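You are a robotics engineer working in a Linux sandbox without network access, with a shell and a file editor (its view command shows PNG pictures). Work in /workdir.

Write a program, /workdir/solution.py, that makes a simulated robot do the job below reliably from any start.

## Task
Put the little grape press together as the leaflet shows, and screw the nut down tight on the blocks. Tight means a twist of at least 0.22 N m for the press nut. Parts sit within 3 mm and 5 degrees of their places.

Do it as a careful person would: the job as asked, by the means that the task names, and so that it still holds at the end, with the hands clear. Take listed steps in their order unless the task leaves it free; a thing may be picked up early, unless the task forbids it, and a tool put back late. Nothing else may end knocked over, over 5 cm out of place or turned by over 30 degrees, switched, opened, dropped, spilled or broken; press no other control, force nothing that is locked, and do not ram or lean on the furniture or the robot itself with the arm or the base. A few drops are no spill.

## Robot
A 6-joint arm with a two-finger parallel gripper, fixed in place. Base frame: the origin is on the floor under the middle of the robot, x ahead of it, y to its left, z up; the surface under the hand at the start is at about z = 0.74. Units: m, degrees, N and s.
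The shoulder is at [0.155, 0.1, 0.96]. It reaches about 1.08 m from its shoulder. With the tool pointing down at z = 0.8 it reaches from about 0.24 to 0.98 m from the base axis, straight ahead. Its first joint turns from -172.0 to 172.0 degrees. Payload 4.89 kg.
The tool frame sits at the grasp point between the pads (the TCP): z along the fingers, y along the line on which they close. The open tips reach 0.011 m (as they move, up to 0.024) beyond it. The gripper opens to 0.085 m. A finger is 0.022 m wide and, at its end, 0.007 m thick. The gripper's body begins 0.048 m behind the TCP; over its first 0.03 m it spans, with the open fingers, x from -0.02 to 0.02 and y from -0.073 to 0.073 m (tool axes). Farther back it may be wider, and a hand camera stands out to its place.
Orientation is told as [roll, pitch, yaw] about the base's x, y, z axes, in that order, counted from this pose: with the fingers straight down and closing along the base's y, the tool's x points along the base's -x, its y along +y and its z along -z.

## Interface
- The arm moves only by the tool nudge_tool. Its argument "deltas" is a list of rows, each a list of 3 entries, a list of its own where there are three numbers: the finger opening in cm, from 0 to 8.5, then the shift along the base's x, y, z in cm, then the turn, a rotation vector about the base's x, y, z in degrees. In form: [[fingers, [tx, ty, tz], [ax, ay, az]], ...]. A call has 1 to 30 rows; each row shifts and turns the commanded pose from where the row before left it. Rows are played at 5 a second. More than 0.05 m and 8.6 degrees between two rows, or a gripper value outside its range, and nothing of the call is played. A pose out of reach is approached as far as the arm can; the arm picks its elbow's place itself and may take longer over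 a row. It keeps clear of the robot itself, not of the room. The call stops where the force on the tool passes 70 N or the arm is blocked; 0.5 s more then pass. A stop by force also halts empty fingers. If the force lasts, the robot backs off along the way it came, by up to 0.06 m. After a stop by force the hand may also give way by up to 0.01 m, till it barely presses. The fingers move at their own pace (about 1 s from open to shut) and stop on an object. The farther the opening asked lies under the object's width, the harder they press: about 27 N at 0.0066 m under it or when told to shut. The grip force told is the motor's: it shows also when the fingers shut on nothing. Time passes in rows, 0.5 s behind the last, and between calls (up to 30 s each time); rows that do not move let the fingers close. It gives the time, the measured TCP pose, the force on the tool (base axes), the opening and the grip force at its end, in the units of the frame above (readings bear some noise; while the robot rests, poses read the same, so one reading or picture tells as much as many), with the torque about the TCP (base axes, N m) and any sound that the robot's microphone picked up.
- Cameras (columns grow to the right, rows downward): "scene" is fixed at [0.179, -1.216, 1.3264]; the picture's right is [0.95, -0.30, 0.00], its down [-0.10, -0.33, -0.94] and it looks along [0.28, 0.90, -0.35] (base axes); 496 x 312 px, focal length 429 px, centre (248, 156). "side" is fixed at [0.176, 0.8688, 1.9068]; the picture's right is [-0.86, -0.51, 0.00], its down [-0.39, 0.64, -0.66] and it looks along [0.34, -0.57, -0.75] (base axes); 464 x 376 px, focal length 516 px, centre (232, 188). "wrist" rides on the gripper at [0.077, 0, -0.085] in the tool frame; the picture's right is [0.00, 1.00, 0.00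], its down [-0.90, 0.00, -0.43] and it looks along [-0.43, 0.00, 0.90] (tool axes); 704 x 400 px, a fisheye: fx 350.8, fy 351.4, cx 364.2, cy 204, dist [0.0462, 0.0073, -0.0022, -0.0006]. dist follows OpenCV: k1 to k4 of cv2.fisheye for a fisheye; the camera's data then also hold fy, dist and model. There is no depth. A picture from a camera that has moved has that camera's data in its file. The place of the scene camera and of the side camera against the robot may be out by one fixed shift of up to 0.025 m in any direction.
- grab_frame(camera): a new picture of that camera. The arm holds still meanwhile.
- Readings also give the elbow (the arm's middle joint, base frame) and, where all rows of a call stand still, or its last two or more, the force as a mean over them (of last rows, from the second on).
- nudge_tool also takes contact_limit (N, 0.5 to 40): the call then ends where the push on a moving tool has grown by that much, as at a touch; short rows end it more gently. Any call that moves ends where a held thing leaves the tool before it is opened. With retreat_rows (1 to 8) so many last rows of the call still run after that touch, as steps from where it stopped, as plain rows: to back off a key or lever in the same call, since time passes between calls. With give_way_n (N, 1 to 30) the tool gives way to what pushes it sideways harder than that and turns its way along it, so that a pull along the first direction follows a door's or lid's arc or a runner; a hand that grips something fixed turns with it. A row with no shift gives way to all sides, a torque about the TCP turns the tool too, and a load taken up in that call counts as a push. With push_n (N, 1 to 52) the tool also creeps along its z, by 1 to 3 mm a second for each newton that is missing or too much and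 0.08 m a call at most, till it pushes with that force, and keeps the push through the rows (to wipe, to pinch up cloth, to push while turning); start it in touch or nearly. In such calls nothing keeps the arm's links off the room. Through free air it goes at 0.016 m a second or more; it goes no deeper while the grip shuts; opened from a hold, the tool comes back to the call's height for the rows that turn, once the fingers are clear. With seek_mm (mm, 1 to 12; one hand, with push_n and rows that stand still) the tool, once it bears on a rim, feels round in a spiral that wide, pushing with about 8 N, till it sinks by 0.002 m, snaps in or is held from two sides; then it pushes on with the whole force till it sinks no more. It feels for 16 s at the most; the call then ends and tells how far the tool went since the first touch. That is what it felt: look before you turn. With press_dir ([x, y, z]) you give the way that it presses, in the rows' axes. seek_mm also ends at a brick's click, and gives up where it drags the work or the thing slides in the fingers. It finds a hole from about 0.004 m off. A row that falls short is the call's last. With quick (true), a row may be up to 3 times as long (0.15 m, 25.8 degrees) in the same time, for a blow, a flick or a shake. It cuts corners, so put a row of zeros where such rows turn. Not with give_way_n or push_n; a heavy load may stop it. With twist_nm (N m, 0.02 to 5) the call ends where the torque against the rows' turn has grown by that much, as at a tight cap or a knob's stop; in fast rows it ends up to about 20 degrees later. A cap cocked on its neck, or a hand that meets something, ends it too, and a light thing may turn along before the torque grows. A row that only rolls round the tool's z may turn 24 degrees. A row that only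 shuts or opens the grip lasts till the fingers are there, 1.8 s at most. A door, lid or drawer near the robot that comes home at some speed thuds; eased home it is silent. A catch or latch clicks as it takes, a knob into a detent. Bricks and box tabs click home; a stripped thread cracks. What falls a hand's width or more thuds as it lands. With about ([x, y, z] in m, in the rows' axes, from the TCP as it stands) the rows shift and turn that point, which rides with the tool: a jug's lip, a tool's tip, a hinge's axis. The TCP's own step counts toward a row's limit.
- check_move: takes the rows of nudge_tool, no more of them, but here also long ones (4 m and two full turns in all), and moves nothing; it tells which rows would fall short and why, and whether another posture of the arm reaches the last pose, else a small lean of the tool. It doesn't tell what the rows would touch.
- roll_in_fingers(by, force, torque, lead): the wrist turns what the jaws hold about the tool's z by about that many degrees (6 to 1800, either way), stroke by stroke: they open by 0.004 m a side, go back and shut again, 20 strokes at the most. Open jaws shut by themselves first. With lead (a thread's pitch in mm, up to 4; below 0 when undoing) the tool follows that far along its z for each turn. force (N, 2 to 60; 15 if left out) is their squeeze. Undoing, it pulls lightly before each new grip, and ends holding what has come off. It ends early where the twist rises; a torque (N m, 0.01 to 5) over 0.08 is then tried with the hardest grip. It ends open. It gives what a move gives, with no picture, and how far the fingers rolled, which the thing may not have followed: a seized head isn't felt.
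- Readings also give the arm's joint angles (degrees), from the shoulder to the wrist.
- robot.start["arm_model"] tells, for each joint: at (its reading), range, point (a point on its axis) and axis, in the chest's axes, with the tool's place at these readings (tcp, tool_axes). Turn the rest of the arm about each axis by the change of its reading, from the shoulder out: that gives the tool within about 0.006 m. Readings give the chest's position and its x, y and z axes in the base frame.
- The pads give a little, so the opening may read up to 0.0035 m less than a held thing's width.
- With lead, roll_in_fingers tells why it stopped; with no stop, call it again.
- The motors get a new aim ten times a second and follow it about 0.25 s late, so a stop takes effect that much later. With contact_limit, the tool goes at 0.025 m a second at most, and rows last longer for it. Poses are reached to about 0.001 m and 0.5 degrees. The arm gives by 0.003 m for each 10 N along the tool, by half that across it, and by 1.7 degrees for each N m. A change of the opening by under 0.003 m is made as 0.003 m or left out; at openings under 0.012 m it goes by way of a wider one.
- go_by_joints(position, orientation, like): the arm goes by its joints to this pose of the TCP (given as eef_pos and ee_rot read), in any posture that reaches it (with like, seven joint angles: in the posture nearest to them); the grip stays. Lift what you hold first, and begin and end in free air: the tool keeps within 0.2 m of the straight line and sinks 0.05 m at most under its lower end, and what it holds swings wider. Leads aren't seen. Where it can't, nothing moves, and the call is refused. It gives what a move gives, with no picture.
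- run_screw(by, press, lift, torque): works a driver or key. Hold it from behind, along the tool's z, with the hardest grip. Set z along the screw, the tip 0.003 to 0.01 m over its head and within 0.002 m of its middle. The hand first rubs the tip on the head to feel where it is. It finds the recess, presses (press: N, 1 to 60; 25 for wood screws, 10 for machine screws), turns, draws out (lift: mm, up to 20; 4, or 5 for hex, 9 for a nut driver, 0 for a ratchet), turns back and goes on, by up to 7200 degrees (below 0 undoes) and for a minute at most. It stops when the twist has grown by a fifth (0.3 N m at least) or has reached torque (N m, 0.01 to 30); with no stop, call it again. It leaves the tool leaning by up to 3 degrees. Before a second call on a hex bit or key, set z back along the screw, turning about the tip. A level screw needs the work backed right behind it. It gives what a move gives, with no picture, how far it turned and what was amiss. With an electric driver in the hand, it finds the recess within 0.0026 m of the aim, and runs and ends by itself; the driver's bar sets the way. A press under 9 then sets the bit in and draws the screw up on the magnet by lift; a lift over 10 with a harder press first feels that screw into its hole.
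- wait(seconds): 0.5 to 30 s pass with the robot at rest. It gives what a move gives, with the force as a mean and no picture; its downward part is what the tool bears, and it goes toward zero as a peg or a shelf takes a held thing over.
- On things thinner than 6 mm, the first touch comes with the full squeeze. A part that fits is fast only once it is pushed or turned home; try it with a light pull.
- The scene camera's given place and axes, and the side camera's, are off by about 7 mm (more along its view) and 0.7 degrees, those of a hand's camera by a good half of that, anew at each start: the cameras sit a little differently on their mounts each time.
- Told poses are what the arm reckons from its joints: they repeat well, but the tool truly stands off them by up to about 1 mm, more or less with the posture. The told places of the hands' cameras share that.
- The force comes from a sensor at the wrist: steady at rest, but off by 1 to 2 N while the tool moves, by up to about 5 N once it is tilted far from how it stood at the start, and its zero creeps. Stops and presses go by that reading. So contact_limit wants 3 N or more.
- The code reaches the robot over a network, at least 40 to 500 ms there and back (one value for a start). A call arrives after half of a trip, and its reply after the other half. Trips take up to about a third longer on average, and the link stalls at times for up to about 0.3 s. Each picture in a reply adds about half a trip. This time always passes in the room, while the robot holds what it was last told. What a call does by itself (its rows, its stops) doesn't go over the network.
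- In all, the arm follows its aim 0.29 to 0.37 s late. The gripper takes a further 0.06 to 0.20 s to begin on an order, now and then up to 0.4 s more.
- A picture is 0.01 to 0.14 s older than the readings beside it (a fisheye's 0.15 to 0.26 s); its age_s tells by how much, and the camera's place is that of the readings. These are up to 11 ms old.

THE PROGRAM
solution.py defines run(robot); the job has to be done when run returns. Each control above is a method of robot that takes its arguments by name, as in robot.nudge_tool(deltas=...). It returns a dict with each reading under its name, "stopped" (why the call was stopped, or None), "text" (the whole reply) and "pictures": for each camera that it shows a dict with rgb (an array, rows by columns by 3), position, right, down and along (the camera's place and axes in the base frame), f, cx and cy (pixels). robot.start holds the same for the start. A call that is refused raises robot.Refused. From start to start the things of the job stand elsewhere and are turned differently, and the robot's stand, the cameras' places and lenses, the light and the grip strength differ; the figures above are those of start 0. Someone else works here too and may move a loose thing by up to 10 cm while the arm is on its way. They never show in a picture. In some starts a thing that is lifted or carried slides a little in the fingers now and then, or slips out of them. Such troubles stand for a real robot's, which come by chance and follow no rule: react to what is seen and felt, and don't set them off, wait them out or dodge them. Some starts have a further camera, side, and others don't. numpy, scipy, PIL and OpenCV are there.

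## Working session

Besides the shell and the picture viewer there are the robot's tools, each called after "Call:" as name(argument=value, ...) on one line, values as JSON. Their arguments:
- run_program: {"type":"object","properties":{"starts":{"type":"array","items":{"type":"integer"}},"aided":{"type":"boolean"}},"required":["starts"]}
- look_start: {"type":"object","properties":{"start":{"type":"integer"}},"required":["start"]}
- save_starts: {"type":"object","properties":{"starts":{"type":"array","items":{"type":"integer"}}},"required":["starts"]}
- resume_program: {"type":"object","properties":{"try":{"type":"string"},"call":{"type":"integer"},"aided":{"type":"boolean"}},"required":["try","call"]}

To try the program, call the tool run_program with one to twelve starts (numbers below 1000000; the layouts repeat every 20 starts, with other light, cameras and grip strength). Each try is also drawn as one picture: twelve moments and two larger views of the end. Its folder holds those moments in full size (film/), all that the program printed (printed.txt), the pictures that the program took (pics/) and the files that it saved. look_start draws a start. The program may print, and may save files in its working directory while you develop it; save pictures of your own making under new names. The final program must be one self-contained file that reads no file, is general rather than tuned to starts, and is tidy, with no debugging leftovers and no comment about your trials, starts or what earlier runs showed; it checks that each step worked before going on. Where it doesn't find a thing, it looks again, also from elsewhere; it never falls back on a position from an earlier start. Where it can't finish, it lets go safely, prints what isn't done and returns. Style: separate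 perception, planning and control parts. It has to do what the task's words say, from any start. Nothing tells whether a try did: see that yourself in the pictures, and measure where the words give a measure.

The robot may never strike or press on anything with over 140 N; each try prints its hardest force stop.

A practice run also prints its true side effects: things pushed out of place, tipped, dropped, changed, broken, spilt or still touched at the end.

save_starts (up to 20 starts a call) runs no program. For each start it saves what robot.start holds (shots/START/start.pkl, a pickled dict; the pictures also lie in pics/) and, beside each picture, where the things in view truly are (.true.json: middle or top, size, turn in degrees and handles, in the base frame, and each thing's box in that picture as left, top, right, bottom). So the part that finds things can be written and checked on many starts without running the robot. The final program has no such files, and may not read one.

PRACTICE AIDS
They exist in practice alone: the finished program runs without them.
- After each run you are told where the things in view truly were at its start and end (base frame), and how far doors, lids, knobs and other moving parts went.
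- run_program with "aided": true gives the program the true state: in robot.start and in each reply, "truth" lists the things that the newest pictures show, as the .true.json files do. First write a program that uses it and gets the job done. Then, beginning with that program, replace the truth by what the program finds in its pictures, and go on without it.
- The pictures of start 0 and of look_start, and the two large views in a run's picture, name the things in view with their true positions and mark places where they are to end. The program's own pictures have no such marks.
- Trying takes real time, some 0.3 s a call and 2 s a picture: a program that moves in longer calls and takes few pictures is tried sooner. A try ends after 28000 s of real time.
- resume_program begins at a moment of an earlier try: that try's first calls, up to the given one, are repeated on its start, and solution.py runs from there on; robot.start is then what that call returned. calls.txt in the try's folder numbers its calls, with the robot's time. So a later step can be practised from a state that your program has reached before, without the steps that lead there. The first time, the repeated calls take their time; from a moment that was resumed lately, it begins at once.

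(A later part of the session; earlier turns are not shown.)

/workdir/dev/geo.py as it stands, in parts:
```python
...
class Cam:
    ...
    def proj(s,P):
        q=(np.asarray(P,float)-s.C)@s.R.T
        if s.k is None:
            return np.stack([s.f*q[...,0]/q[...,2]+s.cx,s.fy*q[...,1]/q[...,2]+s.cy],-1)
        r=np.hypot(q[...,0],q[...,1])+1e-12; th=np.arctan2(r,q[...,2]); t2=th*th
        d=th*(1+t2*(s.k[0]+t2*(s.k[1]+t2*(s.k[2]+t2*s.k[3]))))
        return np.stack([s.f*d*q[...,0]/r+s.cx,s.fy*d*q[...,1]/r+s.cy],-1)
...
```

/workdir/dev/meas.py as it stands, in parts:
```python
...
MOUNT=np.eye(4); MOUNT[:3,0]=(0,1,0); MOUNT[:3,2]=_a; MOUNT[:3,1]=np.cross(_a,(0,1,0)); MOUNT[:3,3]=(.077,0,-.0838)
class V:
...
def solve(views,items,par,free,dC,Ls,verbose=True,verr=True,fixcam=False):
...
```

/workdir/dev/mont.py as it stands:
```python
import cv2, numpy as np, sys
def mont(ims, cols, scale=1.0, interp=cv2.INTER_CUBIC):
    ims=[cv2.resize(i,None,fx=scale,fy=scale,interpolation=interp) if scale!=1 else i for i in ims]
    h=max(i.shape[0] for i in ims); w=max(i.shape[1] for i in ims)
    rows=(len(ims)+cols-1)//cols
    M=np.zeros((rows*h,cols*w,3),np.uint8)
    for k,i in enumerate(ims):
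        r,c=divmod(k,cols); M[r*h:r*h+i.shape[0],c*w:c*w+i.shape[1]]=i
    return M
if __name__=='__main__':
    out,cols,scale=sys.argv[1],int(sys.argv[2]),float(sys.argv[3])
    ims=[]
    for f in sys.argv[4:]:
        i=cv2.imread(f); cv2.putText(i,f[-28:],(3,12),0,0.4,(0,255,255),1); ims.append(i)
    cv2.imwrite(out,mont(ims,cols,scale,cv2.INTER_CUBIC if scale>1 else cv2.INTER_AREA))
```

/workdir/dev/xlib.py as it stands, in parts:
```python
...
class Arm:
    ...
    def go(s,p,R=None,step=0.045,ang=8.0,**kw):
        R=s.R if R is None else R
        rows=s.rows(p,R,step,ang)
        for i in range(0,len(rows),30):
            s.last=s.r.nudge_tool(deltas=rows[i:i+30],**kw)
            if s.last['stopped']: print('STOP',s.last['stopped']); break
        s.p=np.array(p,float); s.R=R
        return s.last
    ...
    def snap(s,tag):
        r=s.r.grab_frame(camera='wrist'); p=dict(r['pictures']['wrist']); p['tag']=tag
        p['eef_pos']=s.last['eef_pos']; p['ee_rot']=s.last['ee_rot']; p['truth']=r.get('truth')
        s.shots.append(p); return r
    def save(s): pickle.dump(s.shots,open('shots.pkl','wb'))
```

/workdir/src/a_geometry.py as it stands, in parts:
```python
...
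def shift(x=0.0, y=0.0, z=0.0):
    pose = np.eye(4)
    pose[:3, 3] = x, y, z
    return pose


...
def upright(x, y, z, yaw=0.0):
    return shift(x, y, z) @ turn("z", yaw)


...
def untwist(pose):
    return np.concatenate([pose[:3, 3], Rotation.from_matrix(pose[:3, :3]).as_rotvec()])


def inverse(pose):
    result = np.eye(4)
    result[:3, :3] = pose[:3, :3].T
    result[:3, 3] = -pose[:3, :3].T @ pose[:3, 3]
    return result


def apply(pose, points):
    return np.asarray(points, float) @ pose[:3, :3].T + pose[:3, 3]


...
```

View /workdir/tmp/a.png

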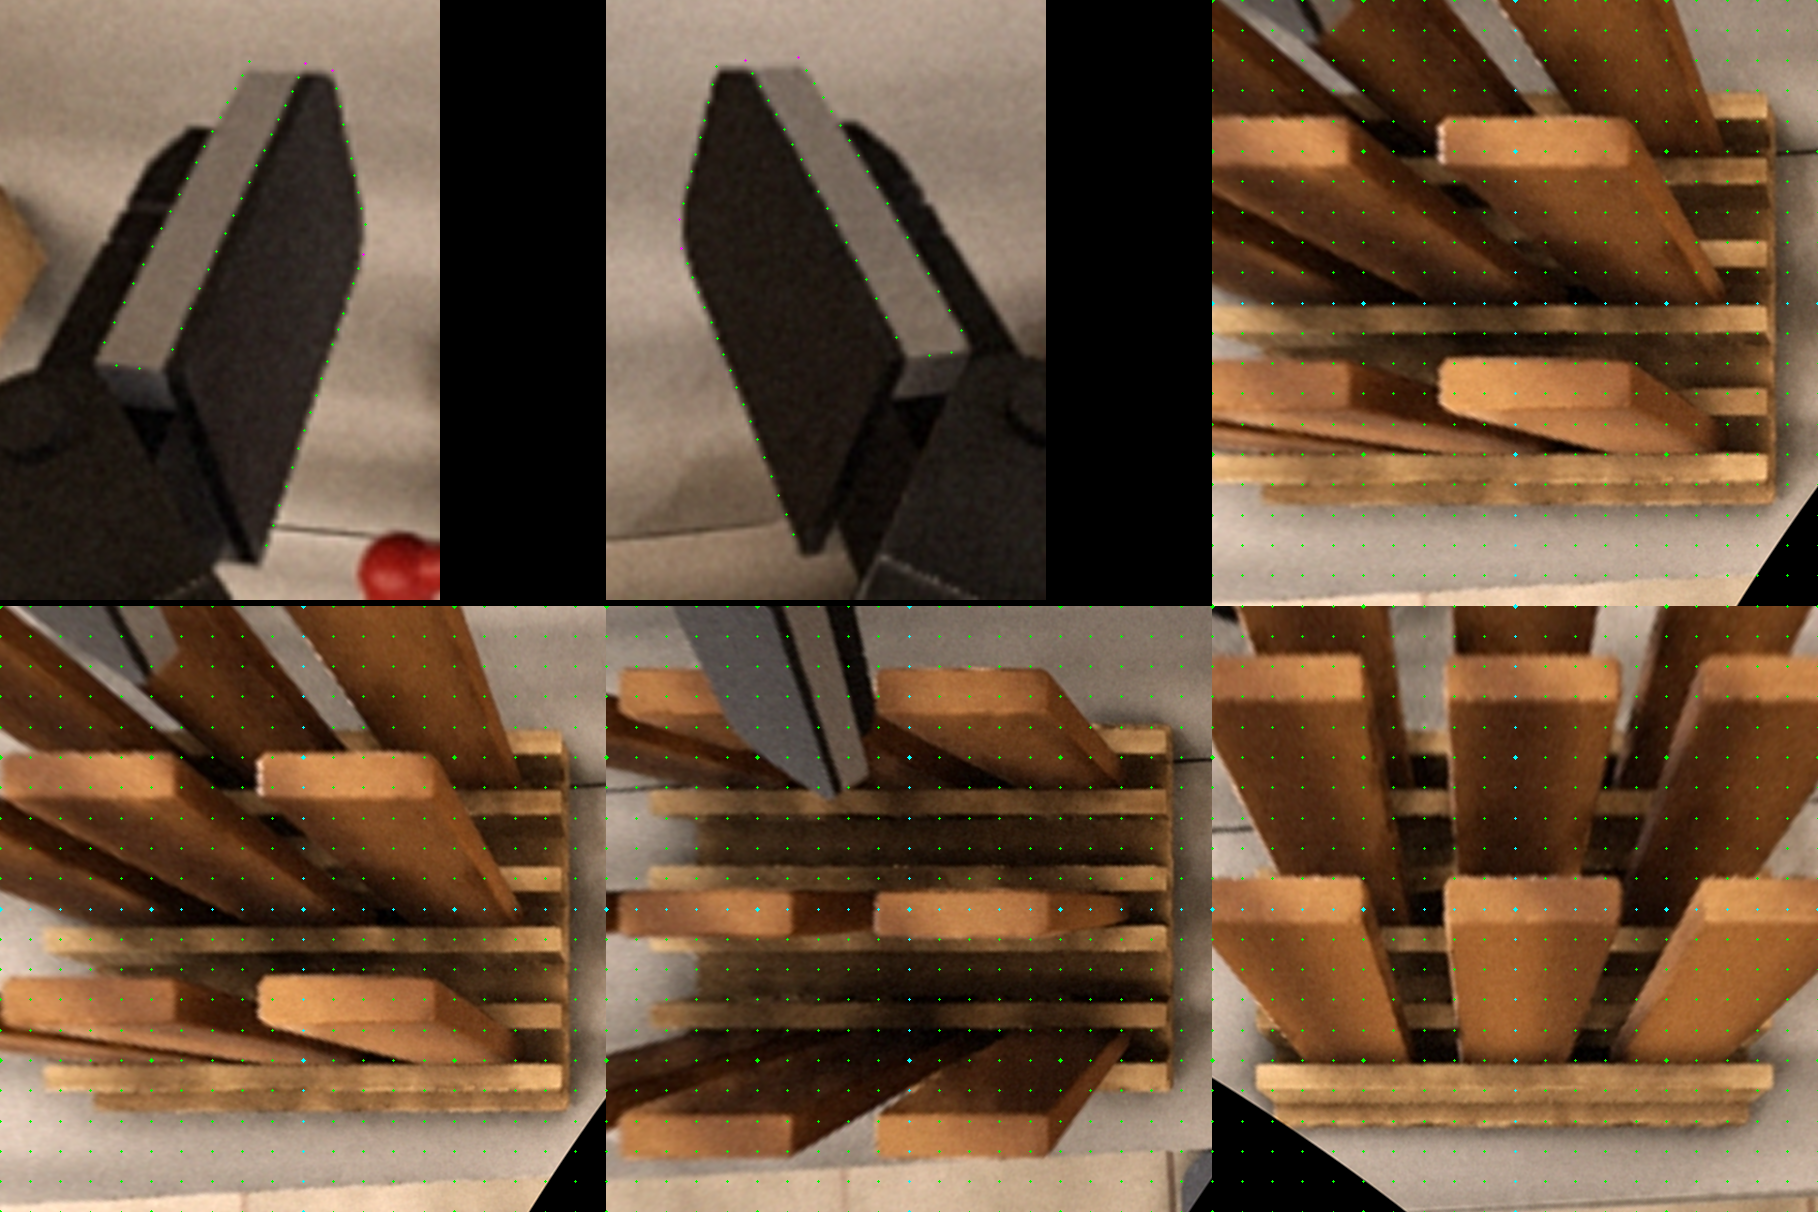

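```bash
cd /workdir; cat > tmp/m5.py <<'E'
exec(open('/workdir/dev/meas.py').read())
import json
for s in range(20):
    st=pickle.load(open(f'shots/{s}/start.pkl','rb')); p=st['pictures']['wrist']; v=V(p)
    am=st['arm_model']; T=np.eye(4); T[:3,:3]=np.array(am['tool_axes']).T; T[:3,3]=st['eef_pos']
    d=untwist(inverse(MOUNT)@inverse(T)@v.told)
    sc=st['pictures']['scene']
    print(s,(d[:3]*1e3).round(1),np.degrees(d[3:]).round(2),p['f'],p['cx'],p['cy'],p['rgb'].shape,p['dist'][0],'| scene',sc['position'].round(2),sc['f'],sc['rgb'].shape, am['point'][0],st['gripper_width'])
E
python3 tmp/m5.py; python3 dev/mont.py tmp/c.png 5 .8 shots/{0..19}/pics/000_scene.png
cat dev/xlib.py > solution.py; cat >> solution.py <<'E'
def run(robot):
    a=Arm(robot)
    a.go([0.65,0,1.0]); Z=[[8.5,[0,0,0],[0,0,0]]]
    def st(tag,rows,**kw):
        r=robot.nudge_tool(deltas=rows,**kw); print(tag,r['time_s'],r['eef_pos'],r['ee_rot'],r['wrist_force'],r['gripper_width'],r['grasp_force'],r['stopped']); return r
    st('z',Z); st('z',Z*3)
    for ax in range(3):
        for k in (0.03,0.03,0.03,0.03,-0.03,-0.03,-0.03,-0.03,0.2,-0.2):
            d=[0,0,0]; d[ax]=k
            st(f'ax{ax} {k}',[[8.5,d,[0,0,0]]])
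    for k in (.2,.2,.2,-.2,-.2,-.2): st(f'roll {k}',[[8.5,[0,0,0],[k,0,0]]])
    st('down',[[8.5,[0,0,-1],[0,0,0]]]*3); st('down',[[8.5,[0,0,-1],[0,0,0]]]*2,contact_limit=5); st('up',[[8.5,[0,0,1],[0,0,0]]]*5)
    for g in (4,2,1.4,1.0,0,1.3):
        r=st(f'g{g}',[[g,[0,0,0],[0,0,0]]]); a.last=r; a.snap(f'g{g}')
    print(r['text'])
    a.g=2
    a.save()
E
```

```text
0 [-0.2  0.1  0. ] [-0.01  0.01  0.02] 350.8 364.2 204.0 (400, 704, 3) 0.0462 | scene [ 0.18 -1.22  1.33] 428.6 (312, 496, 3) [0.06, 0.0, 0.0] 0.0853
1 [0.3 0.3 0.2] [ 0.02  0.02 -0.04] 350.8 364.2 204.0 (400, 704, 3) 0.0462 | scene [0.15 0.73 1.3 ] 418.6 (312, 496, 3) [0.06, 0.0, 0.0] 0.0853
2 [-0.1 -0.3  0.2] [ 0.04  0.01 -0.04] 350.8 364.2 204.0 (400, 704, 3) 0.0462 | scene [-0.52 -0.86  1.35] 396.4 (312, 496, 3) [0.06, 0.0, 0.0] 0.0851
3 [ 0.4  0.4 -0.1] [ 0.06 -0.01  0.16] 350.8 364.2 204.0 (400, 704, 3) 0.0462 | scene [0.17 0.8  1.21] 428.6 (312, 496, 3) [0.06, 0.0, 0.0] 0.0851
4 [0.1 0.3 0. ] [ 0.06 -0.02 -0.05] 350.8 364.2 204.0 (400, 704, 3) 0.0462 | scene [-0.55 -0.74  1.27] 390.9 (312, 496, 3) [0.06, 0.0, 0.0] 0.0851
5 [0.2 0.2 0.3] [0.05 0.02 0.01] 350.8 364.2 204.0 (400, 704, 3) 0.0462 | scene [ 0.91 -0.83  1.31] 428.6 (312, 496, 3) [0.06, 0.0, 0.0] 0.0852
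6 [-0.4 -0.   0.5] [-0.03  0.04  0.05] 350.8 364.2 204.0 (400, 704, 3) 0.0462 | scene [ 0.04 -1.2   1.18] 428.6 (312, 496, 3) [0.06, 0.0, 0.0] 0.085
7 [-0.3  0.   0.3] [0.03 0.03 0.14] 350.8 364.2 204.0 (400, 704, 3) 0.0462 | scene [-0.05 -1.14  1.38] 428.6 (312, 496, 3) [0.06, 0.0, 0.0] 0.0851
8 [-0.1  0.   0.3] [0.03 0.13 0.04] 350.8 364.2 204.0 (400, 704, 3) 0.0462 | scene [ 0.31 -1.    1.27] 345.7 (312, 496, 3) [0.06, 0.0, 0.0] 0.0851
9 [0.4 0.1 0.2] [ 0.15  0.07 -0.01] 350.8 364.2 204.0 (400, 704, 3) 0.0462 | scene [ 0.72 -0.43  1.29] 398.6 (312, 496, 3) [0.06, 0.0, 0.0] 0.0852
10 [ 0.1  0.1 -0.2] [ 0.04 -0.02  0.07] 350.8 364.2 204.0 (400, 704, 3) 0.0462 | scene [-0.18  1.07  1.24] 428.6 (312, 496, 3) [0.06, 0.0, 0.0] 0.0851
11 [-0.1  0.5  0.1] [ 0.04 -0.06 -0.04] 350.8 364.2 204.0 (400, 704, 3) 0.0462 | scene [ 0.07 -0.84  1.24] 428.6 (312, 496, 3) [0.06, 0.0, 0.0] 0.0853
12 [0.1 0.1 0.4] [ 0.03 -0.02  0.01] 350.8 364.2 204.0 (400, 704, 3) 0.0462 | scene [-0.44  0.75  1.1 ] 428.6 (312, 496, 3) [0.06, 0.0, 0.0] 0.0852
13 [0.2 0.2 0.4] [ 0.01  0.05 -0.03] 350.8 364.2 204.0 (400, 704, 3) 0.0462 | scene [ 0.05 -1.19  1.26] 428.6 (312, 496, 3) [0.06, 0.0, 0.0] 0.0851
14 [ 0.   0.2 -0. ] [ 0.11  0.03 -0.03] 350.8 364.2 204.0 (400, 704, 3) 0.0462 | scene [0.1  0.71 1.14] 413.4 (312, 496, 3) [0.06, 0.0, 0.0] 0.0851
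15 [-0.2  0.1  0.4] [-0.01 -0.03  0.02] 350.8 364.2 204.0 (400, 704, 3) 0.0462 | scene [ 0.39 -0.91  1.33] 348.0 (312, 496, 3) [0.06, 0.0, 0.0] 0.0853
16 [-0.2 -0.3 -0. ] [ 0.13 -0.05  0.02] 350.8 364.2 204.0 (400, 704, 3) 0.0462 | scene [ 0.07 -0.8   1.28] 422.1 (312, 496, 3) [0.06, 0.0, 0.0] 0.0853
17 [-0.   0.2 -0.1] [ 0.14 -0.   -0.04] 350.8 364.2 204.0 (400, 704, 3) 0.0462 | scene [0.66 0.31 1.22] 428.6 (312, 496, 3) [0.06, 0.0, 0.0] 0.0853
18 [-0.2  0.3  0. ] [-0.07 -0.05 -0.02] 350.8 364.2 204.0 (400, 704, 3) 0.0462 | scene [0.3  0.73 1.19] 428.6 (312, 496, 3) [0.06, 0.0, 0.0] 0.0851
19 [0.1 0.4 0.2] [-0.02 -0.08 -0.07] 350.8 364.2 204.0 (400, 704, 3) 0.0462 | scene [0.34 1.12 1.38] 428.6 (312, 496, 3) [0.06, 0.0, 0.0] 0.0853
```

View /workdir/tmp/c.png

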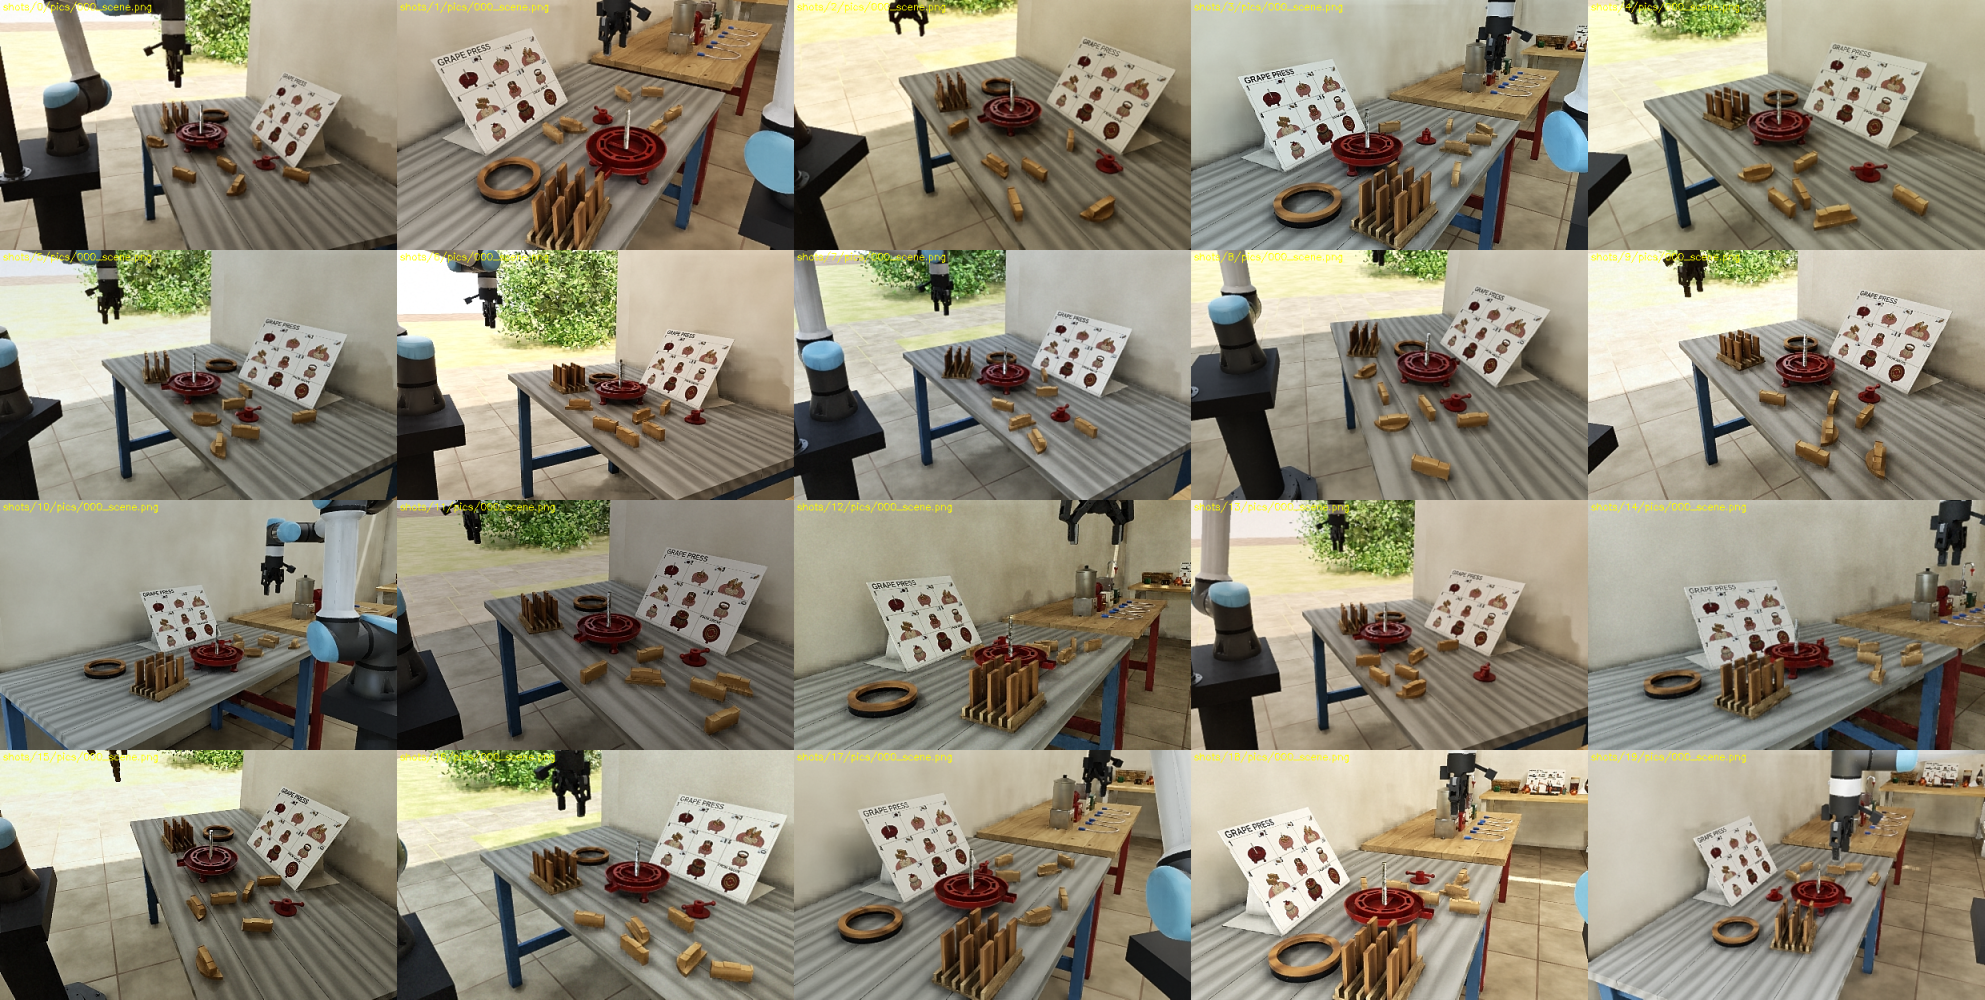

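Call:
run_program(starts=[3], aided=true)

```text
start 3: the program ran to its end; ended at 47 s after 54 calls; force stops 0; side effects: none; picture: runs/004_start3/film.png
truly, at the start (base frame, m): grape press middle [0.729, 0.006, 0.827], turned 4.0 degrees; half board middle [0.526, -0.214, 0.758], turned -173.0 degrees; half board middle [0.5, -0.43, 0.758], turned -35.0 degrees; notched block middle [0.457, -0.023, 0.759], turned 106.0 degrees; notched block middle [0.485, -0.319, 0.759], turned 18.0 degrees; notched block middle [0.817, -0.26, 0.759], turned -125.0 degrees; notched block middle [0.625, -0.396, 0.759], turned -74.0 degrees; oak stave middle [0.462, 0.286, 0.798], turned -93.0 degrees; oak stave middle [0.46, 0.234, 0.798], turned -93.0 degrees; oak stave middle [0.457, 0.182, 0.798], turned -93.0 degrees; oak stave middle [0.507, 0.284, 0.798], turned -93.0 degrees; oak stave middle [0.505, 0.232, 0.798], turned -93.0 degrees; oak stave middle [0.502, 0.18, 0.798], turned -93.0 degrees; oak stave middle [0.552, 0.281, 0.798], turned -93.0 degrees; oak stave middle [0.549, 0.229, 0.798], turned -93.0 degrees; oak stave middle [0.547, 0.177, 0.798], turned -93.0 degrees
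truly, at the end (base frame, m): grape press middle [0.729, 0.006, 0.827], turned 4.0 degrees; half board middle [0.526, -0.214, 0.758], turned -173.0 degrees; half board middle [0.5, -0.43, 0.758], turned -35.0 degrees; notched block middle [0.457, -0.023, 0.759], turned 106.0 degrees; notched block middle [0.485, -0.319, 0.759], turned 18.0 degrees; notched block middle [0.817, -0.26, 0.759], turned -125.0 degrees; notched block middle [0.625, -0.396, 0.759], turned -74.0 degrees; oak stave middle [0.462, 0.286, 0.798], turned -93.0 degrees; oak stave middle [0.46, 0.234, 0.798], turned -93.0 degrees; oak stave middle [0.457, 0.182, 0.798], turned -93.0 degrees; oak stave middle [0.507, 0.284, 0.798], turned -93.0 degrees; oak stave middle [0.505, 0.232, 0.798], turned -93.0 degrees; oak stave middle [0.502, 0.18, 0.798], turned -93.0 degrees; oak stave middle [0.552, 0.281, 0.798], turned -93.0 degrees; oak stave middle [0.549, 0.229, 0.798], turned -93.0 degrees; oak stave middle [0.547, 0.177, 0.798], turned -93.0 degrees
1] [-0.1, 0.1, 0.2] 0.0851 0.0 None
ax2 0.03 23.9 [0.6498, 0.0005, 1.0011] [0.0, -0.1, -0.1] [-0.2, 0.3, 0.1] 0.0851 0.0 None
ax2 0.03 24.7 [0.6498, 0.0005, 1.0011] [0.0, -0.1, -0.1] [0.2, 0.1, 0.0] 0.0851 0.1 None
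ax2 -0.03 25.6 [0.6498, 0.0005, 1.0011] [0.0, -0.1, -0.1] [0.4, 0.1, 0.0] 0.0851 0.0 None
ax2 -0.03 26.4 [0.6498, 0.0005, 1.0011] [0.0, -0.1, -0.1] [0.1, 0.0, 0.1] 0.0851 0.1 None
ax2 -0.03 27.2 [0.6498, 0.0005, 1.0011] [0.0, -0.1, -0.1] [0.2, 0.0, 0.0] 0.0851 0.1 None
ax2 -0.03 28.1 [0.65, 0.0004, 1.0001] [0.0, -0.1, -0.1] [0.0, 0.1, 0.2] 0.0851 0.0 None
ax2 0.2 28.9 [0.6497, 0.0004, 1.002] [0.0, -0.1, -0.1] [0.2, 0.1, 0.0] 0.0851 0.0 None
ax2 -0.2 29.8 [0.65, 0.0007, 1.0] [0.0, -0.1, -0.1] [0.0, 0.3, 0.4] 0.0851 0.1 None
roll 0.2 30.6 [0.65, 0.0007, 1.0001] [0.0, -0.1, -0.1] [0.3, 0.2, 0.2] 0.0851 0.3 None
roll 0.2 31.4 [0.65, 0.0007, 1.0001] [0.0, -0.1, -0.1] [0.2, 0.4, 0.2] 0.0851 0.0 None
roll 0.2 32.3 [0.6509, 0.0008, 0.9999] [0.5, 0.2, -0.1] [0.0, 0.1, 0.0] 0.0851 0.1 None
roll -0.2 33.1 [0.6509, 0.0007, 0.9999] [0.4, 0.2, -0.1] [0.1, 0.3, 0.0] 0.0851 0.0 None
roll -0.2 34.0 [0.6507, 0.0009, 0.9999] [0.0, -0.1, -0.1] [-0.1, 0.1, -0.3] 0.0851 0.0 None
roll -0.2 34.8 [0.6508, 0.0008, 0.9999] [0.0, -0.1, -0.1] [0.0, 0.2, -0.3] 0.0851 0.1 None
down 36.0 [0.6502, 0.0006, 0.9699] [0.0, 0.0, -0.1] [0.3, 0.2, 0.8] 0.0851 0.0 None
down 37.5 [0.6502, 0.0006, 0.9508] [0.0, -0.1, -0.1] [0.3, 0.3, 0.7] 0.0851 0.0 None
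up 39.1 [0.6502, 0.0005, 1.0005] [0.0, -0.1, -0.1] [0.2, 0.3, -0.6] 0.0851 0.1 None
g4 40.7 [0.6503, 0.0005, 1.0004] [0.0, -0.1, -0.1] [0.1, 0.3, -0.5] 0.0406 0.0 None
g2 42.1 [0.6503, 0.0005, 1.0004] [0.0, -0.1, -0.1] [0.1, 0.3, -0.7] 0.0198 0.1 None
g1.4 43.2 [0.6503, 0.0005, 1.0004] [0.0, -0.1, -0.1] [0.1, 0.1, -0.5] 0.0141 0.0 None
g1.0 44.1 [0.6503, 0.0005, 1.0004] [0.0, -0.1, -0.1] [-0.1, 0.4, -0.4] 0.0096 0.1 None
g0 45.4 [0.6503, 0.0005, 1.0004] [0.0, -0.1, -0.1] [0.0, 0.1, -0.4] 0.0 26.8 None
g1.3 46.7 [0.6503, 0.0005, 1.0004] [0.0, -0.1, -0.1] [0.0, 0.2, -0.5] 0.0128 0.1 None
time_s: 46.7
eef_pos: [0.6503, 0.0005, 1.0004]
ee_rot: [0.0, -0.1, -0.1]
wrist_force: [0.0, 0.2, -0.5]
mean force: [-0.01, 0.27, -0.46]
torque: [0.0, -0.01, -0.01]
gripper_width: 0.0128
grasp_force: 0.1
joint angles: [-13.1, 14.2, 0.0, 95.1, 109.4, 90.0, -13.0]
elbow: [0.1631, -0.0169, 1.3719]
joints allow a turn about the tool's z of: [180.0, -160.0]
chest position: [0.0001, -0.0001, 0.9601]
chest axes: [[1.0, 0.0, 0.0], [0.0, 1.0, 0.0], [0.0, 0.0, 1.0]]
```

```bash
cd /workdir; head -26 runs/004_start3/printed.txt | cut -c1-75
```

```text
z 3.2 [0.6499, 0.0005, 0.9999] [0.0, -0.1, -0.1] [0.0, -0.1, 0.0] 0.0851 0.
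z 4.5 [0.6499, 0.0005, 0.9999] [0.0, -0.1, -0.1] [0.3, -0.2, 0.0] 0.0851 0.
ax0 0.03 5.3 [0.6508, 0.0012, 1.0] [0.0, -0.1, -0.1] [0.1, -0.4, 0.0] 0.085
ax0 0.03 6.1 [0.6508, 0.0011, 1.0001] [0.0, -0.1, -0.1] [0.1, -0.1, 0.3] 0.
ax0 0.03 7.0 [0.6513, 0.0002, 1.0] [0.0, -0.1, -0.1] [0.1, 0.0, 0.0] 0.0851
ax0 0.03 8.0 [0.6513, 0.0002, 1.0] [0.0, -0.1, -0.1] [0.0, 0.1, -0.1] 0.085
ax0 -0.03 8.8 [0.6513, 0.0003, 1.0] [0.0, -0.1, -0.1] [0.0, -0.1, 0.0] 0.08
ax0 -0.03 9.7 [0.6513, 0.0002, 1.0] [0.0, -0.1, -0.1] [-0.1, 0.1, 0.2] 0.08
ax0 -0.03 10.5 [0.6513, 0.0003, 1.0] [0.0, -0.1, -0.1] [-0.1, -0.2, 0.0] 0.
ax0 -0.03 11.3 [0.6506, 0.001, 1.0] [0.0, -0.1, -0.1] [0.0, 0.0, 0.1] 0.085
ax0 0.2 12.2 [0.6521, 0.0007, 1.0001] [0.0, -0.1, -0.1] [-0.1, 0.1, 0.4] 0.
ax0 -0.2 13.0 [0.6507, 0.0011, 1.0] [0.0, -0.1, -0.1] [-0.1, 0.2, 0.4] 0.08
ax1 0.03 13.9 [0.6507, 0.0011, 1.0] [0.0, -0.1, -0.1] [0.1, -0.2, 0.2] 0.08
ax1 0.03 14.7 [0.6507, 0.0011, 1.0] [0.0, -0.1, -0.1] [0.1, 0.0, 0.2] 0.085
ax1 0.03 15.5 [0.6507, 0.0011, 1.0] [0.0, -0.1, -0.1] [0.1, 0.0, 0.2] 0.085
ax1 0.03 16.4 [0.6503, 0.002, 0.9999] [0.0, -0.1, -0.1] [0.0, 0.0, 0.1] 0.0
ax1 -0.03 17.2 [0.6504, 0.0019, 0.9999] [0.0, -0.1, -0.1] [0.2, -0.1, 0.3] 
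ax1 -0.03 18.1 [0.651, 0.0009, 1.0] [0.0, -0.1, -0.1] [0.2, 0.3, 0.2] 0.085
ax1 -0.03 18.9 [0.651, 0.0009, 1.0] [0.0, -0.1, -0.1] [-0.3, 0.0, 0.0] 0.08
ax1 -0.03 19.7 [0.651, 0.0009, 1.0] [0.0, -0.1, -0.1] [-0.1, -0.3, 0.3] 0.0
ax1 0.2 20.6 [0.6502, 0.0017, 0.9999] [0.0, -0.1, -0.1] [0.1, -0.2, 0.1] 0.
ax1 -0.2 21.4 [0.6508, 0.0011, 0.9999] [0.0, -0.1, -0.1] [0.0, 0.0, 0.0] 0.
ax2 0.03 22.2 [0.6507, 0.0012, 1.0] [0.0, -0.1, -0.1] [0.0, -0.1, 0.2] 0.08
ax2 0.03 23.1 [0.6497, 0.0005, 1.0012] [0.0, -0.1, -0.1] [-0.1, 0.1, 0.2] 0
ax2 0.03 23.9 [0.6498, 0.0005, 1.0011] [0.0, -0.1, -0.1] [-0.2, 0.3, 0.1] 0
ax2 0.03 24.7 [0.6498, 0.0005, 1.0011] [0.0, -0.1, -0.1] [0.2, 0.1, 0.0] 0.
```

```bash
cd /workdir; cat dev/xlib.py > solution.py; cat >> solution.py <<'E'
def run(robot):
    a=Arm(robot)
    a.go([0.6,-0.1,1.03]); a.go([0.73,0.02,1.03]); a.go([0.73,0.02,0.95]); Z=[[8.5,[0,0,0],[0,0,0]]]
    def st(tag,rows,**kw):
        a.last=robot.nudge_tool(deltas=rows,**kw); a.snap(tag)
    st('z',Z); st('z',Z*3)
    for ax in range(3):
        for k in (0.03,0.03,0.03,0.03,-0.03,-0.03,-0.03,-0.03,0.2,-0.2)[:10 if ax<2 else 4]:
            d=[0,0,0]; d[ax]=k
            st(f'ax{ax} {k}',[[8.5,d,[0,0,0]]]+Z*2)
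    for k in (.2,.2,.2,-.2,-.2,-.2): st(f'roll {k}',[[8.5,[0,0,0],[k,0,0]]]+Z*2)
    st('up',[[8.5,[0,0,2],[0,0,0]]]*2); st('z',Z)
    st('down',[[8.5,[0,0,-2],[0,0,0]]]*2+Z); st('z',Z)
    st('side',[[8.5,[0,4,0],[0,0,0]]]*2+Z*2); st('z',Z)
    st('back',[[8.5,[0,-4,0],[0,0,0]]]*2+Z*3); st('z',Z)
    a.save()
E
cat > tmp/m6.py <<'E'
exec(open('/workdir/dev/meas.py').read())
import glob
S=pickle.load(open(sorted(glob.glob('runs/*/shots.pkl'))[-1],'rb')); views=[V(s) for s in S]
items,par,dC=pickle.load(open('tmp/m1.pkl','rb'))
ref=None
for s,v in zip(S,views):
    it=[['press',items[0][1].copy(),None]]
    solve([v],it,par,[],dC,[3,3,2,2],verbose=False,verr=False,fixcam=True)
    tool=v.told@inverse(MOUNT)
    e=np.array(s['eef_pos'])
    if ref is None: ref=(tool.copy(),it[0][1].copy(),e)
    told=(tool[:3,3]-ref[0][:3,3])*1e3; off=(it[0][1][:3,3]-ref[1][:3,3])*1e3
    print(s['tag'].ljust(10),'eef',((e-ref[2])*1e3).round(1),s['ee_rot'],'cam',told.round(2),np.degrees(Rotation.from_matrix(tool[:3,:3]@ref[0][:3,:3].T).as_rotvec()).round(2),'press moved',off[:2].round(2))
E
```

```text
(no output)
```

Call:
run_program(starts=[3])

```text
start 3: the program ran to its end; ended at 57 s after 83 calls; force stops 0; side effects: none; picture: runs/005_start3/film.png
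truly, at the start (base frame, m): grape press middle [0.729, 0.006, 0.827], turned 4.0 degrees; half board middle [0.526, -0.214, 0.758], turned -173.0 degrees; half board middle [0.5, -0.43, 0.758], turned -35.0 degrees; notched block middle [0.457, -0.023, 0.759], turned 106.0 degrees; notched block middle [0.485, -0.319, 0.759], turned 18.0 degrees; notched block middle [0.817, -0.26, 0.759], turned -125.0 degrees; notched block middle [0.625, -0.396, 0.759], turned -74.0 degrees; oak stave middle [0.462, 0.286, 0.798], turned -93.0 degrees; oak stave middle [0.46, 0.234, 0.798], turned -93.0 degrees; oak stave middle [0.457, 0.182, 0.798], turned -93.0 degrees; oak stave middle [0.507, 0.284, 0.798], turned -93.0 degrees; oak stave middle [0.505, 0.232, 0.798], turned -93.0 degrees; oak stave middle [0.502, 0.18, 0.798], turned -93.0 degrees; oak stave middle [0.552, 0.281, 0.798], turned -93.0 degrees; oak stave middle [0.549, 0.229, 0.798], turned -93.0 degrees; oak stave middle [0.547, 0.177, 0.798], turned -93.0 degrees
truly, at the end (base frame, m): grape press middle [0.729, 0.006, 0.827], turned 4.0 degrees; half board middle [0.526, -0.214, 0.758], turned -173.0 degrees; half board middle [0.5, -0.43, 0.758], turned -35.0 degrees; notched block middle [0.457, -0.023, 0.759], turned 106.0 degrees; notched block middle [0.485, -0.319, 0.759], turned 18.0 degrees; notched block middle [0.817, -0.26, 0.759], turned -125.0 degrees; notched block middle [0.625, -0.396, 0.759], turned -74.0 degrees; oak stave middle [0.462, 0.286, 0.798], turned -93.0 degrees; oak stave middle [0.46, 0.234, 0.798], turned -93.0 degrees; oak stave middle [0.457, 0.182, 0.798], turned -93.0 degrees; oak stave middle [0.507, 0.284, 0.798], turned -93.0 degrees; oak stave middle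 [0.505, 0.232, 0.798], turned -93.0 degrees; oak stave middle [0.502, 0.18, 0.798], turned -93.0 degrees; oak stave middle [0.552, 0.281, 0.798], turned -93.0 degrees; oak stave middle [0.549, 0.229, 0.798], turned -93.0 degrees; oak stave middle [0.547, 0.177, 0.798], turned -93.0 degrees
```

```bash
cd /workdir; python3 tmp/m6.py
```

```text
z          eef [0. 0. 0.] [0.0, -0.1, -0.1] cam [0. 0. 0.] [0. 0. 0.] press moved [0. 0.]
z          eef [0. 0. 0.] [0.0, -0.1, -0.1] cam [0.1 0.  0. ] [0. 0. 0.] press moved [0.08 0.01]
ax0 0.03   eef [ 0.6  0.3 -1. ] [0.0, -0.1, -0.1] cam [ 0.99  0.38 -1.21] [-0.    0.01 -0.01] press moved [ 0.04 -0.13]
ax0 0.03   eef [ 0.6  0.3 -1. ] [0.0, -0.1, -0.1] cam [ 0.99  0.38 -1.11] [-0.    0.01 -0.01] press moved [ 0.09 -0.12]
ax0 0.03   eef [ 0.5  0.3 -1. ] [0.0, -0.1, -0.1] cam [ 0.99  0.38 -1.21] [-0.    0.01 -0.01] press moved [ 0.07 -0.11]
ax0 0.03   eef [ 0.5  0.3 -1. ] [0.0, -0.1, -0.1] cam [ 0.99  0.38 -1.21] [-0.    0.01 -0.01] press moved [ 0.07 -0.13]
ax0 -0.03  eef [ 0.6  0.3 -1. ] [0.0, -0.1, -0.1] cam [ 0.99  0.38 -1.11] [-0.    0.01 -0.01] press moved [ 0.08 -0.11]
ax0 -0.03  eef [ 0.6  0.3 -1. ] [0.0, -0.1, -0.1] cam [ 0.99  0.38 -1.11] [-0.    0.01 -0.01] press moved [ 0.08 -0.11]
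ax0 -0.03  eef [ 0.6  0.3 -1. ] [0.0, -0.1, -0.1] cam [ 0.99  0.38 -1.11] [-0.    0.01 -0.01] press moved [ 0.09 -0.13]
ax0 -0.03  eef [ 0.5  0.3 -1. ] [0.0, -0.1, -0.1] cam [ 0.99  0.38 -1.21] [-0.    0.01 -0.01] press moved [ 0.07 -0.11]
ax0 0.2    eef [ 1.9  0.2 -1. ] [0.0, -0.1, -0.1] cam [ 2.39  0.14 -1.21] [0.02 0.01 0.01] press moved [0.09 0.05]
ax0 -0.2   eef [ 0.3  0.8 -0.2] [0.0, -0.1, -0.1] cam [ 0.59  0.51 -0.01] [ 0.01  0.01 -0.  ] press moved [ 0.08 -0.02]
ax1 0.03   eef [ 0.3  0.8 -0.3] [0.0, -0.1, -0.1] cam [ 0.69  0.51 -0.11] [ 0.01  0.01 -0.  ] press moved [ 0.15 -0.01]
ax1 0.03   eef [ 0.   1.6 -0.2] [0.0, -0.1, -0.1] cam [ 0.2   1.42 -0.2 ] [ 0.01 -0.   -0.  ] press moved [0.16 0.06]
ax1 0.03   eef [ 0.   1.6 -0.2] [0.0, -0.1, -0.1] cam [ 0.2   1.42 -0.3 ] [ 0.02 -0.   -0.01] press moved [0.16 0.07]
ax1 0.03   eef [ 0.   1.6 -0.2] [0.0, -0.1, -0.1] cam [ 0.3   1.42 -0.3 ] [ 0.01 -0.   -0.  ] press moved [0.25 0.07]
ax1 -0.03  eef [ 0.   1.6 -0.2] [0.0, -0.1, -0.1] cam [ 0.3   1.42 -0.3 ] [ 0.01 -0.   -0.  ] press moved [0.25 0.06]
ax1 -0.03  eef [ 0.   1.6 -0.2] [0.0, -0.1, -0.1] cam [ 0.3   1.42 -0.3 ] [ 0.01 -0.   -0.  ] press moved [0.25 0.07]
ax1 -0.03  eef [ 0.   1.6 -0.2] [0.0, -0.1, -0.1] cam [ 0.2   1.42 -0.3 ] [ 0.01 -0.   -0.  ] press moved [0.16 0.06]
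ax1 -0.03  eef [ 0.4  0.5 -0.2] [0.0, -0.1, -0.1] cam [ 0.74  0.56 -0.36] [0.03 0.04 0.01] press moved [0.05 0.14]
ax1 0.2    eef [ 0.1  2.7 -0.2] [0.0, -0.1, -0.1] cam [ 0.49  2.83 -0.21] [0.01 0.01 0.01] press moved [0.07 0.08]
ax1 -0.2   eef [ 0.5  0.5 -0.2] [0.0, -0.1, -0.1] cam [ 0.79  0.63 -0.31] [0.01 0.01 0.01] press moved [0.22 0.14]
ax2 0.03   eef [ 0.5  0.5 -0.2] [0.0, -0.1, -0.1] cam [ 0.8   0.63 -0.3 ] [0.01 0.   0.01] press moved [0.23 0.13]
ax2 0.03   eef [ 0.5  0.5 -0.2] [0.0, -0.1, -0.1] cam [ 0.8   0.63 -0.3 ] [0.   0.   0.02] press moved [0.23 0.1 ]
ax2 0.03   eef [ 0.5  0.5 -0.2] [0.0, -0.1, -0.1] cam [ 0.8   0.63 -0.3 ] [0.   0.   0.02] press moved [0.22 0.13]
ax2 0.03   eef [0.3 0.6 0.6] [0.0, -0.1, -0.1] cam [0.92 0.32 0.71] [ 0.01 -0.01  0.01] press moved [ 0.4  -0.19]
roll 0.2   eef [0.3 0.6 0.6] [0.0, -0.1, -0.1] cam [0.91 0.32 0.71] [ 0.01 -0.01  0.01] press moved [ 0.38 -0.18]
roll 0.2   eef [0.3 0.6 0.6] [0.0, -0.1, -0.1] cam [0.91 0.32 0.71] [ 0.01 -0.01  0.01] press moved [ 0.38 -0.19]
roll 0.2   eef [0.4 0.6 0.6] [0.5, 0.2, -0.1] cam [0.83 0.25 0.76] [ 0.45  0.26 -0.  ] press moved [ 0.25 -0.15]
roll -0.2  eef [0.4 0.5 0.6] [0.5, 0.2, -0.1] cam [0.83 0.25 0.76] [0.44 0.25 0.  ] press moved [ 0.24 -0.15]
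roll -0.2  eef [0.3 0.6 0.6] [0.0, -0.1, -0.1] cam [0.9  0.42 0.8 ] [ 0.01 -0.    0.  ] press moved [ 0.36 -0.05]
roll -0.2  eef [0.3 0.6 0.6] [0.0, -0.1, -0.1] cam [0.9  0.42 0.8 ] [ 0.01 -0.    0.  ] press moved [ 0.38 -0.05]
up         eef [ 0.1  0.6 40.9] [0.0, -0.1, -0.1] cam [ 0.42  0.4  40.92] [ 0.01 -0.01 -0.01] press moved [-0.31 -0.01]
z          eef [ 0.2  0.6 40.8] [0.0, -0.1, -0.1] cam [ 0.49  0.41 40.79] [ 0.01  0.01 -0.01] press moved [ 0.08 -0.05]
down       eef [0.  0.4 0.8] [0.0, -0.1, -0.1] cam [0.56 0.33 0.87] [0.02 0.03 0.01] press moved [ 0.2  -0.17]
z          eef [0.  0.4 0.9] [0.0, -0.1, -0.1] cam [0.48 0.33 0.98] [0.01 0.02 0.01] press moved [ 0.1  -0.17]
side       eef [-0.3 81.1  0.4] [0.0, -0.1, -0.1] cam [ 0.4  80.93  0.3 ] [0.01 0.   0.01] press moved [-0.05 -0.25]
z          eef [-0.2 80.9  0.4] [0.0, -0.1, -0.1] cam [ 0.4  80.74  0.3 ] [0.02 0.   0.01] press moved [-0.09 -0.17]
back       eef [-0.1  0.2  1. ] [0.0, -0.1, -0.1] cam [0.11 0.57 1.11] [ 0.   -0.01 -0.02] press moved [0.16 0.24]
z          eef [-0.1  0.3  0.9] [0.0, -0.1, -0.1] cam [0.1  0.68 1.  ] [ 0.01 -0.   -0.02] press moved [0.13 0.2 ]
```

```bash
cd /workdir; cat > tmp/c1.py <<'E'
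exec(open('/workdir/dev/meas.py').read())
import json
def chroma(rgb):
    L=np.log(cv2.GaussianBlur(rgb.astype(np.float32),(0,0),.8)+6); return np.stack([L[...,0]-L[...,1],L[...,1]-L[...,2],L[...,1]],-1)
for s in range(20):
    st=pickle.load(open(f'shots/{s}/start.pkl','rb')); c=Cam(st['pictures']['wrist']); ch=chroma(c.rgb)
    T=json.load(open(f'shots/{s}/pics/000_wrist.true.json'))['things']
    H,xe,ye=np.histogram2d(ch[:260,:,0].ravel(),ch[:260,:,1].ravel(),bins=[np.arange(-.2,.3,.01)]*2); H=ndimage.gaussian_filter(H,1); i,j=np.unravel_index(H.argmax(),H.shape); w=np.array([xe[i]+.005,ye[j]+.005,0])
    out={}
    for t in T:
        if t['name']=='grape press':
            P=apply(upright(*t['centre'][:2],.805,t['yaw'])@shift(0,.013,0),[[.075*np.cos(a),.075*np.sin(a),0] for a in np.arange(0,6.2,.2)])
        else: P=np.array([[*t['centre'][:2],t['centre'][2]+t['size'][2]/2-(.015 if 'stave' in t['name'] else .004)]])
        for u,v in c.proj(P).round().astype(int):
            if 0<=u<704 and 0<=v<400: out.setdefault(t['name'][:5],[]).append(ch[v,u]-w)
    print(s,w[:2].round(2),{k:np.median(v,0).round(2).tolist() for k,v in out.items()})
E
python3 tmp/c1.py
python3 - <<'E'
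import pickle,numpy as np,cv2
from scipy import ndimage
S=pickle.load(open('/workdir/runs/003_start3/shots.pkl','rb'))
for s in S[::3]:
    L=np.log(cv2.GaussianBlur(s['rgb'].astype(np.float32),(0,0),.8)+6); a=L[...,0]-L[...,1]; b=L[...,1]-L[...,2]
    H,xe,ye=np.histogram2d(a[:260].ravel(),b[:260].ravel(),bins=[np.arange(-.2,.3,.005)]*2); H=ndimage.gaussian_filter(H,2); i,j=np.unravel_index(H.argmax(),H.shape); print(s['tag'],round(xe[i],3),round(ye[j],3),s['rgb'].mean().round())
E
```

```text
0 [0.06 0.04] {'grape': [0.55, -0.0, 4.58], 'half ': [0.13, 0.32, 5.2], 'notch': [0.12, 0.28, 5.23], 'oak s': [0.29, 0.4, 4.62]}
1 [0.07 0.1 ] {'grape': [0.73, -0.08, 4.35], 'half ': [0.14, 0.32, 5.09], 'notch': [0.14, 0.34, 5.08], 'oak s': [0.47, 0.66, 3.97]}
2 [0.05 0.14] {'grape': [1.1, 0.14, 3.99], 'notch': [0.18, 0.42, 5.09], 'oak s': [0.39, 0.5, 4.33]}
3 [0.13 0.13] {'grape': [0.69, 0.04, 3.85], 'half ': [0.14, 0.35, 5.17], 'notch': [0.12, 0.29, 5.11], 'oak s': [0.41, 0.59, 4.22]}
4 [0.01 0.07] {'grape': [1.68, 0.29, 2.97], 'oak s': [0.42, 0.56, 4.19]}
5 [-0.    0.05] {'grape': [1.16, 0.17, 3.69], 'half ': [0.1, 0.23, 4.54], 'oak s': [0.37, 0.51, 4.37]}
6 [0.02 0.05] {'grape': [0.03, -0.01, 3.36], 'half ': [0.12, 0.29, 5.23], 'notch': [0.11, 0.28, 5.18], 'oak s': [0.38, 0.56, 4.52]}
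7 [-0.02 -0.01] {'grape': [1.14, 0.12, 3.78], 'half ': [0.31, 0.47, 4.65], 'notch': [0.19, 0.38, 4.99], 'oak s': [0.32, 0.4, 4.46]}
8 [-0.02  0.03] {'grape': [1.31, 0.15, 3.08], 'half ': [0.16, 0.32, 5.24], 'notch': [0.18, 0.34, 5.15], 'oak s': [0.29, 0.39, 4.86]}
9 [0.01 0.03] {'grape': [1.17, 0.17, 3.94], 'notch': [0.07, 0.09, 4.08], 'oak s': [0.3, 0.44, 4.78]}
10 [0.02 0.05] {'grape': [0.97, -0.05, 3.58], 'half ': [0.15, 0.29, 5.09], 'notch': [0.16, 0.31, 5.03]}
11 [0.02 0.07] {'grape': [0.92, 0.08, 3.93], 'half ': [0.21, 0.38, 5.08], 'notch': [0.2, 0.41, 5.04], 'oak s': [0.34, 0.49, 4.24]}
12 [0.04 0.09] {'grape': [1.36, 0.18, 2.97], 'half ': [0.28, 0.52, 4.66], 'notch': [0.22, 0.44, 4.73], 'oak s': [0.47, 0.64, 3.88]}
13 [0.01 0.04] {'grape': [1.08, 0.15, 4.05], 'half ': [0.16, 0.36, 5.1], 'notch': [0.14, 0.32, 5.22], 'oak s': [0.37, 0.46, 4.52]}
14 [-0.01  0.04] {'grape': [0.87, 0.08, 3.82], 'half ': [0.14, 0.3, 5.18], 'notch': [0.13, 0.28, 5.19], 'oak s': [0.37, 0.54, 4.38]}
15 [0.05 0.13] {'grape': [0.05, 0.01, 3.41], 'half ': [0.33, 0.58, 4.33], 'notch': [0.21, 0.37, 4.71], 'oak s': [0.46, 0.61, 3.87]}
16 [-0.01  0.05] {'grape': [1.11, 0.1, 3.67], 'half ': [0.14, 0.34, 5.13], 'notch': [0.13, 0.31, 5.16], 'oak s': [0.41, 0.61, 4.11]}
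17 [0.03 0.08] {'half ': [0.07, 0.13, 4.62], 'notch': [0.14, 0.32, 5.27]}
18 [0.02 0.08] {'grape': [0.63, 0.0, 4.28], 'half ': [0.11, 0.29, 5.23], 'notch': [0.11, 0.26, 5.25], 'oak s': [0.43, 0.64, 4.24]}
19 [-0.05 -0.  ] {'grape': [1.11, 0.16, 4.01], 'half ': [0.19, 0.41, 5.2], 'notch': [0.16, 0.33, 5.23], 'oak s': [0.38, 0.45, 4.52]}
board 0.17 0 0 0.115 0.11 136.0
board 0.18 85 50 0.12 0.12 131.0
block 0.17 0 0 0.115 0.115 143.0
block 0.18 -74 45 0.12 0.12 132.0
nut 0.19 -20 55 0.12 0.12 124.0
press 0.25 0 25 0.12 0.115 128.0
press 0.26 90 50 0.12 0.12 117.0
hoop 0.22 0 0 0.11 0.11 123.0
hoop 0.2 -70 25 0.09 0.08 128.0
rack 0.24 0 50 0.12 0.12 149.0
```

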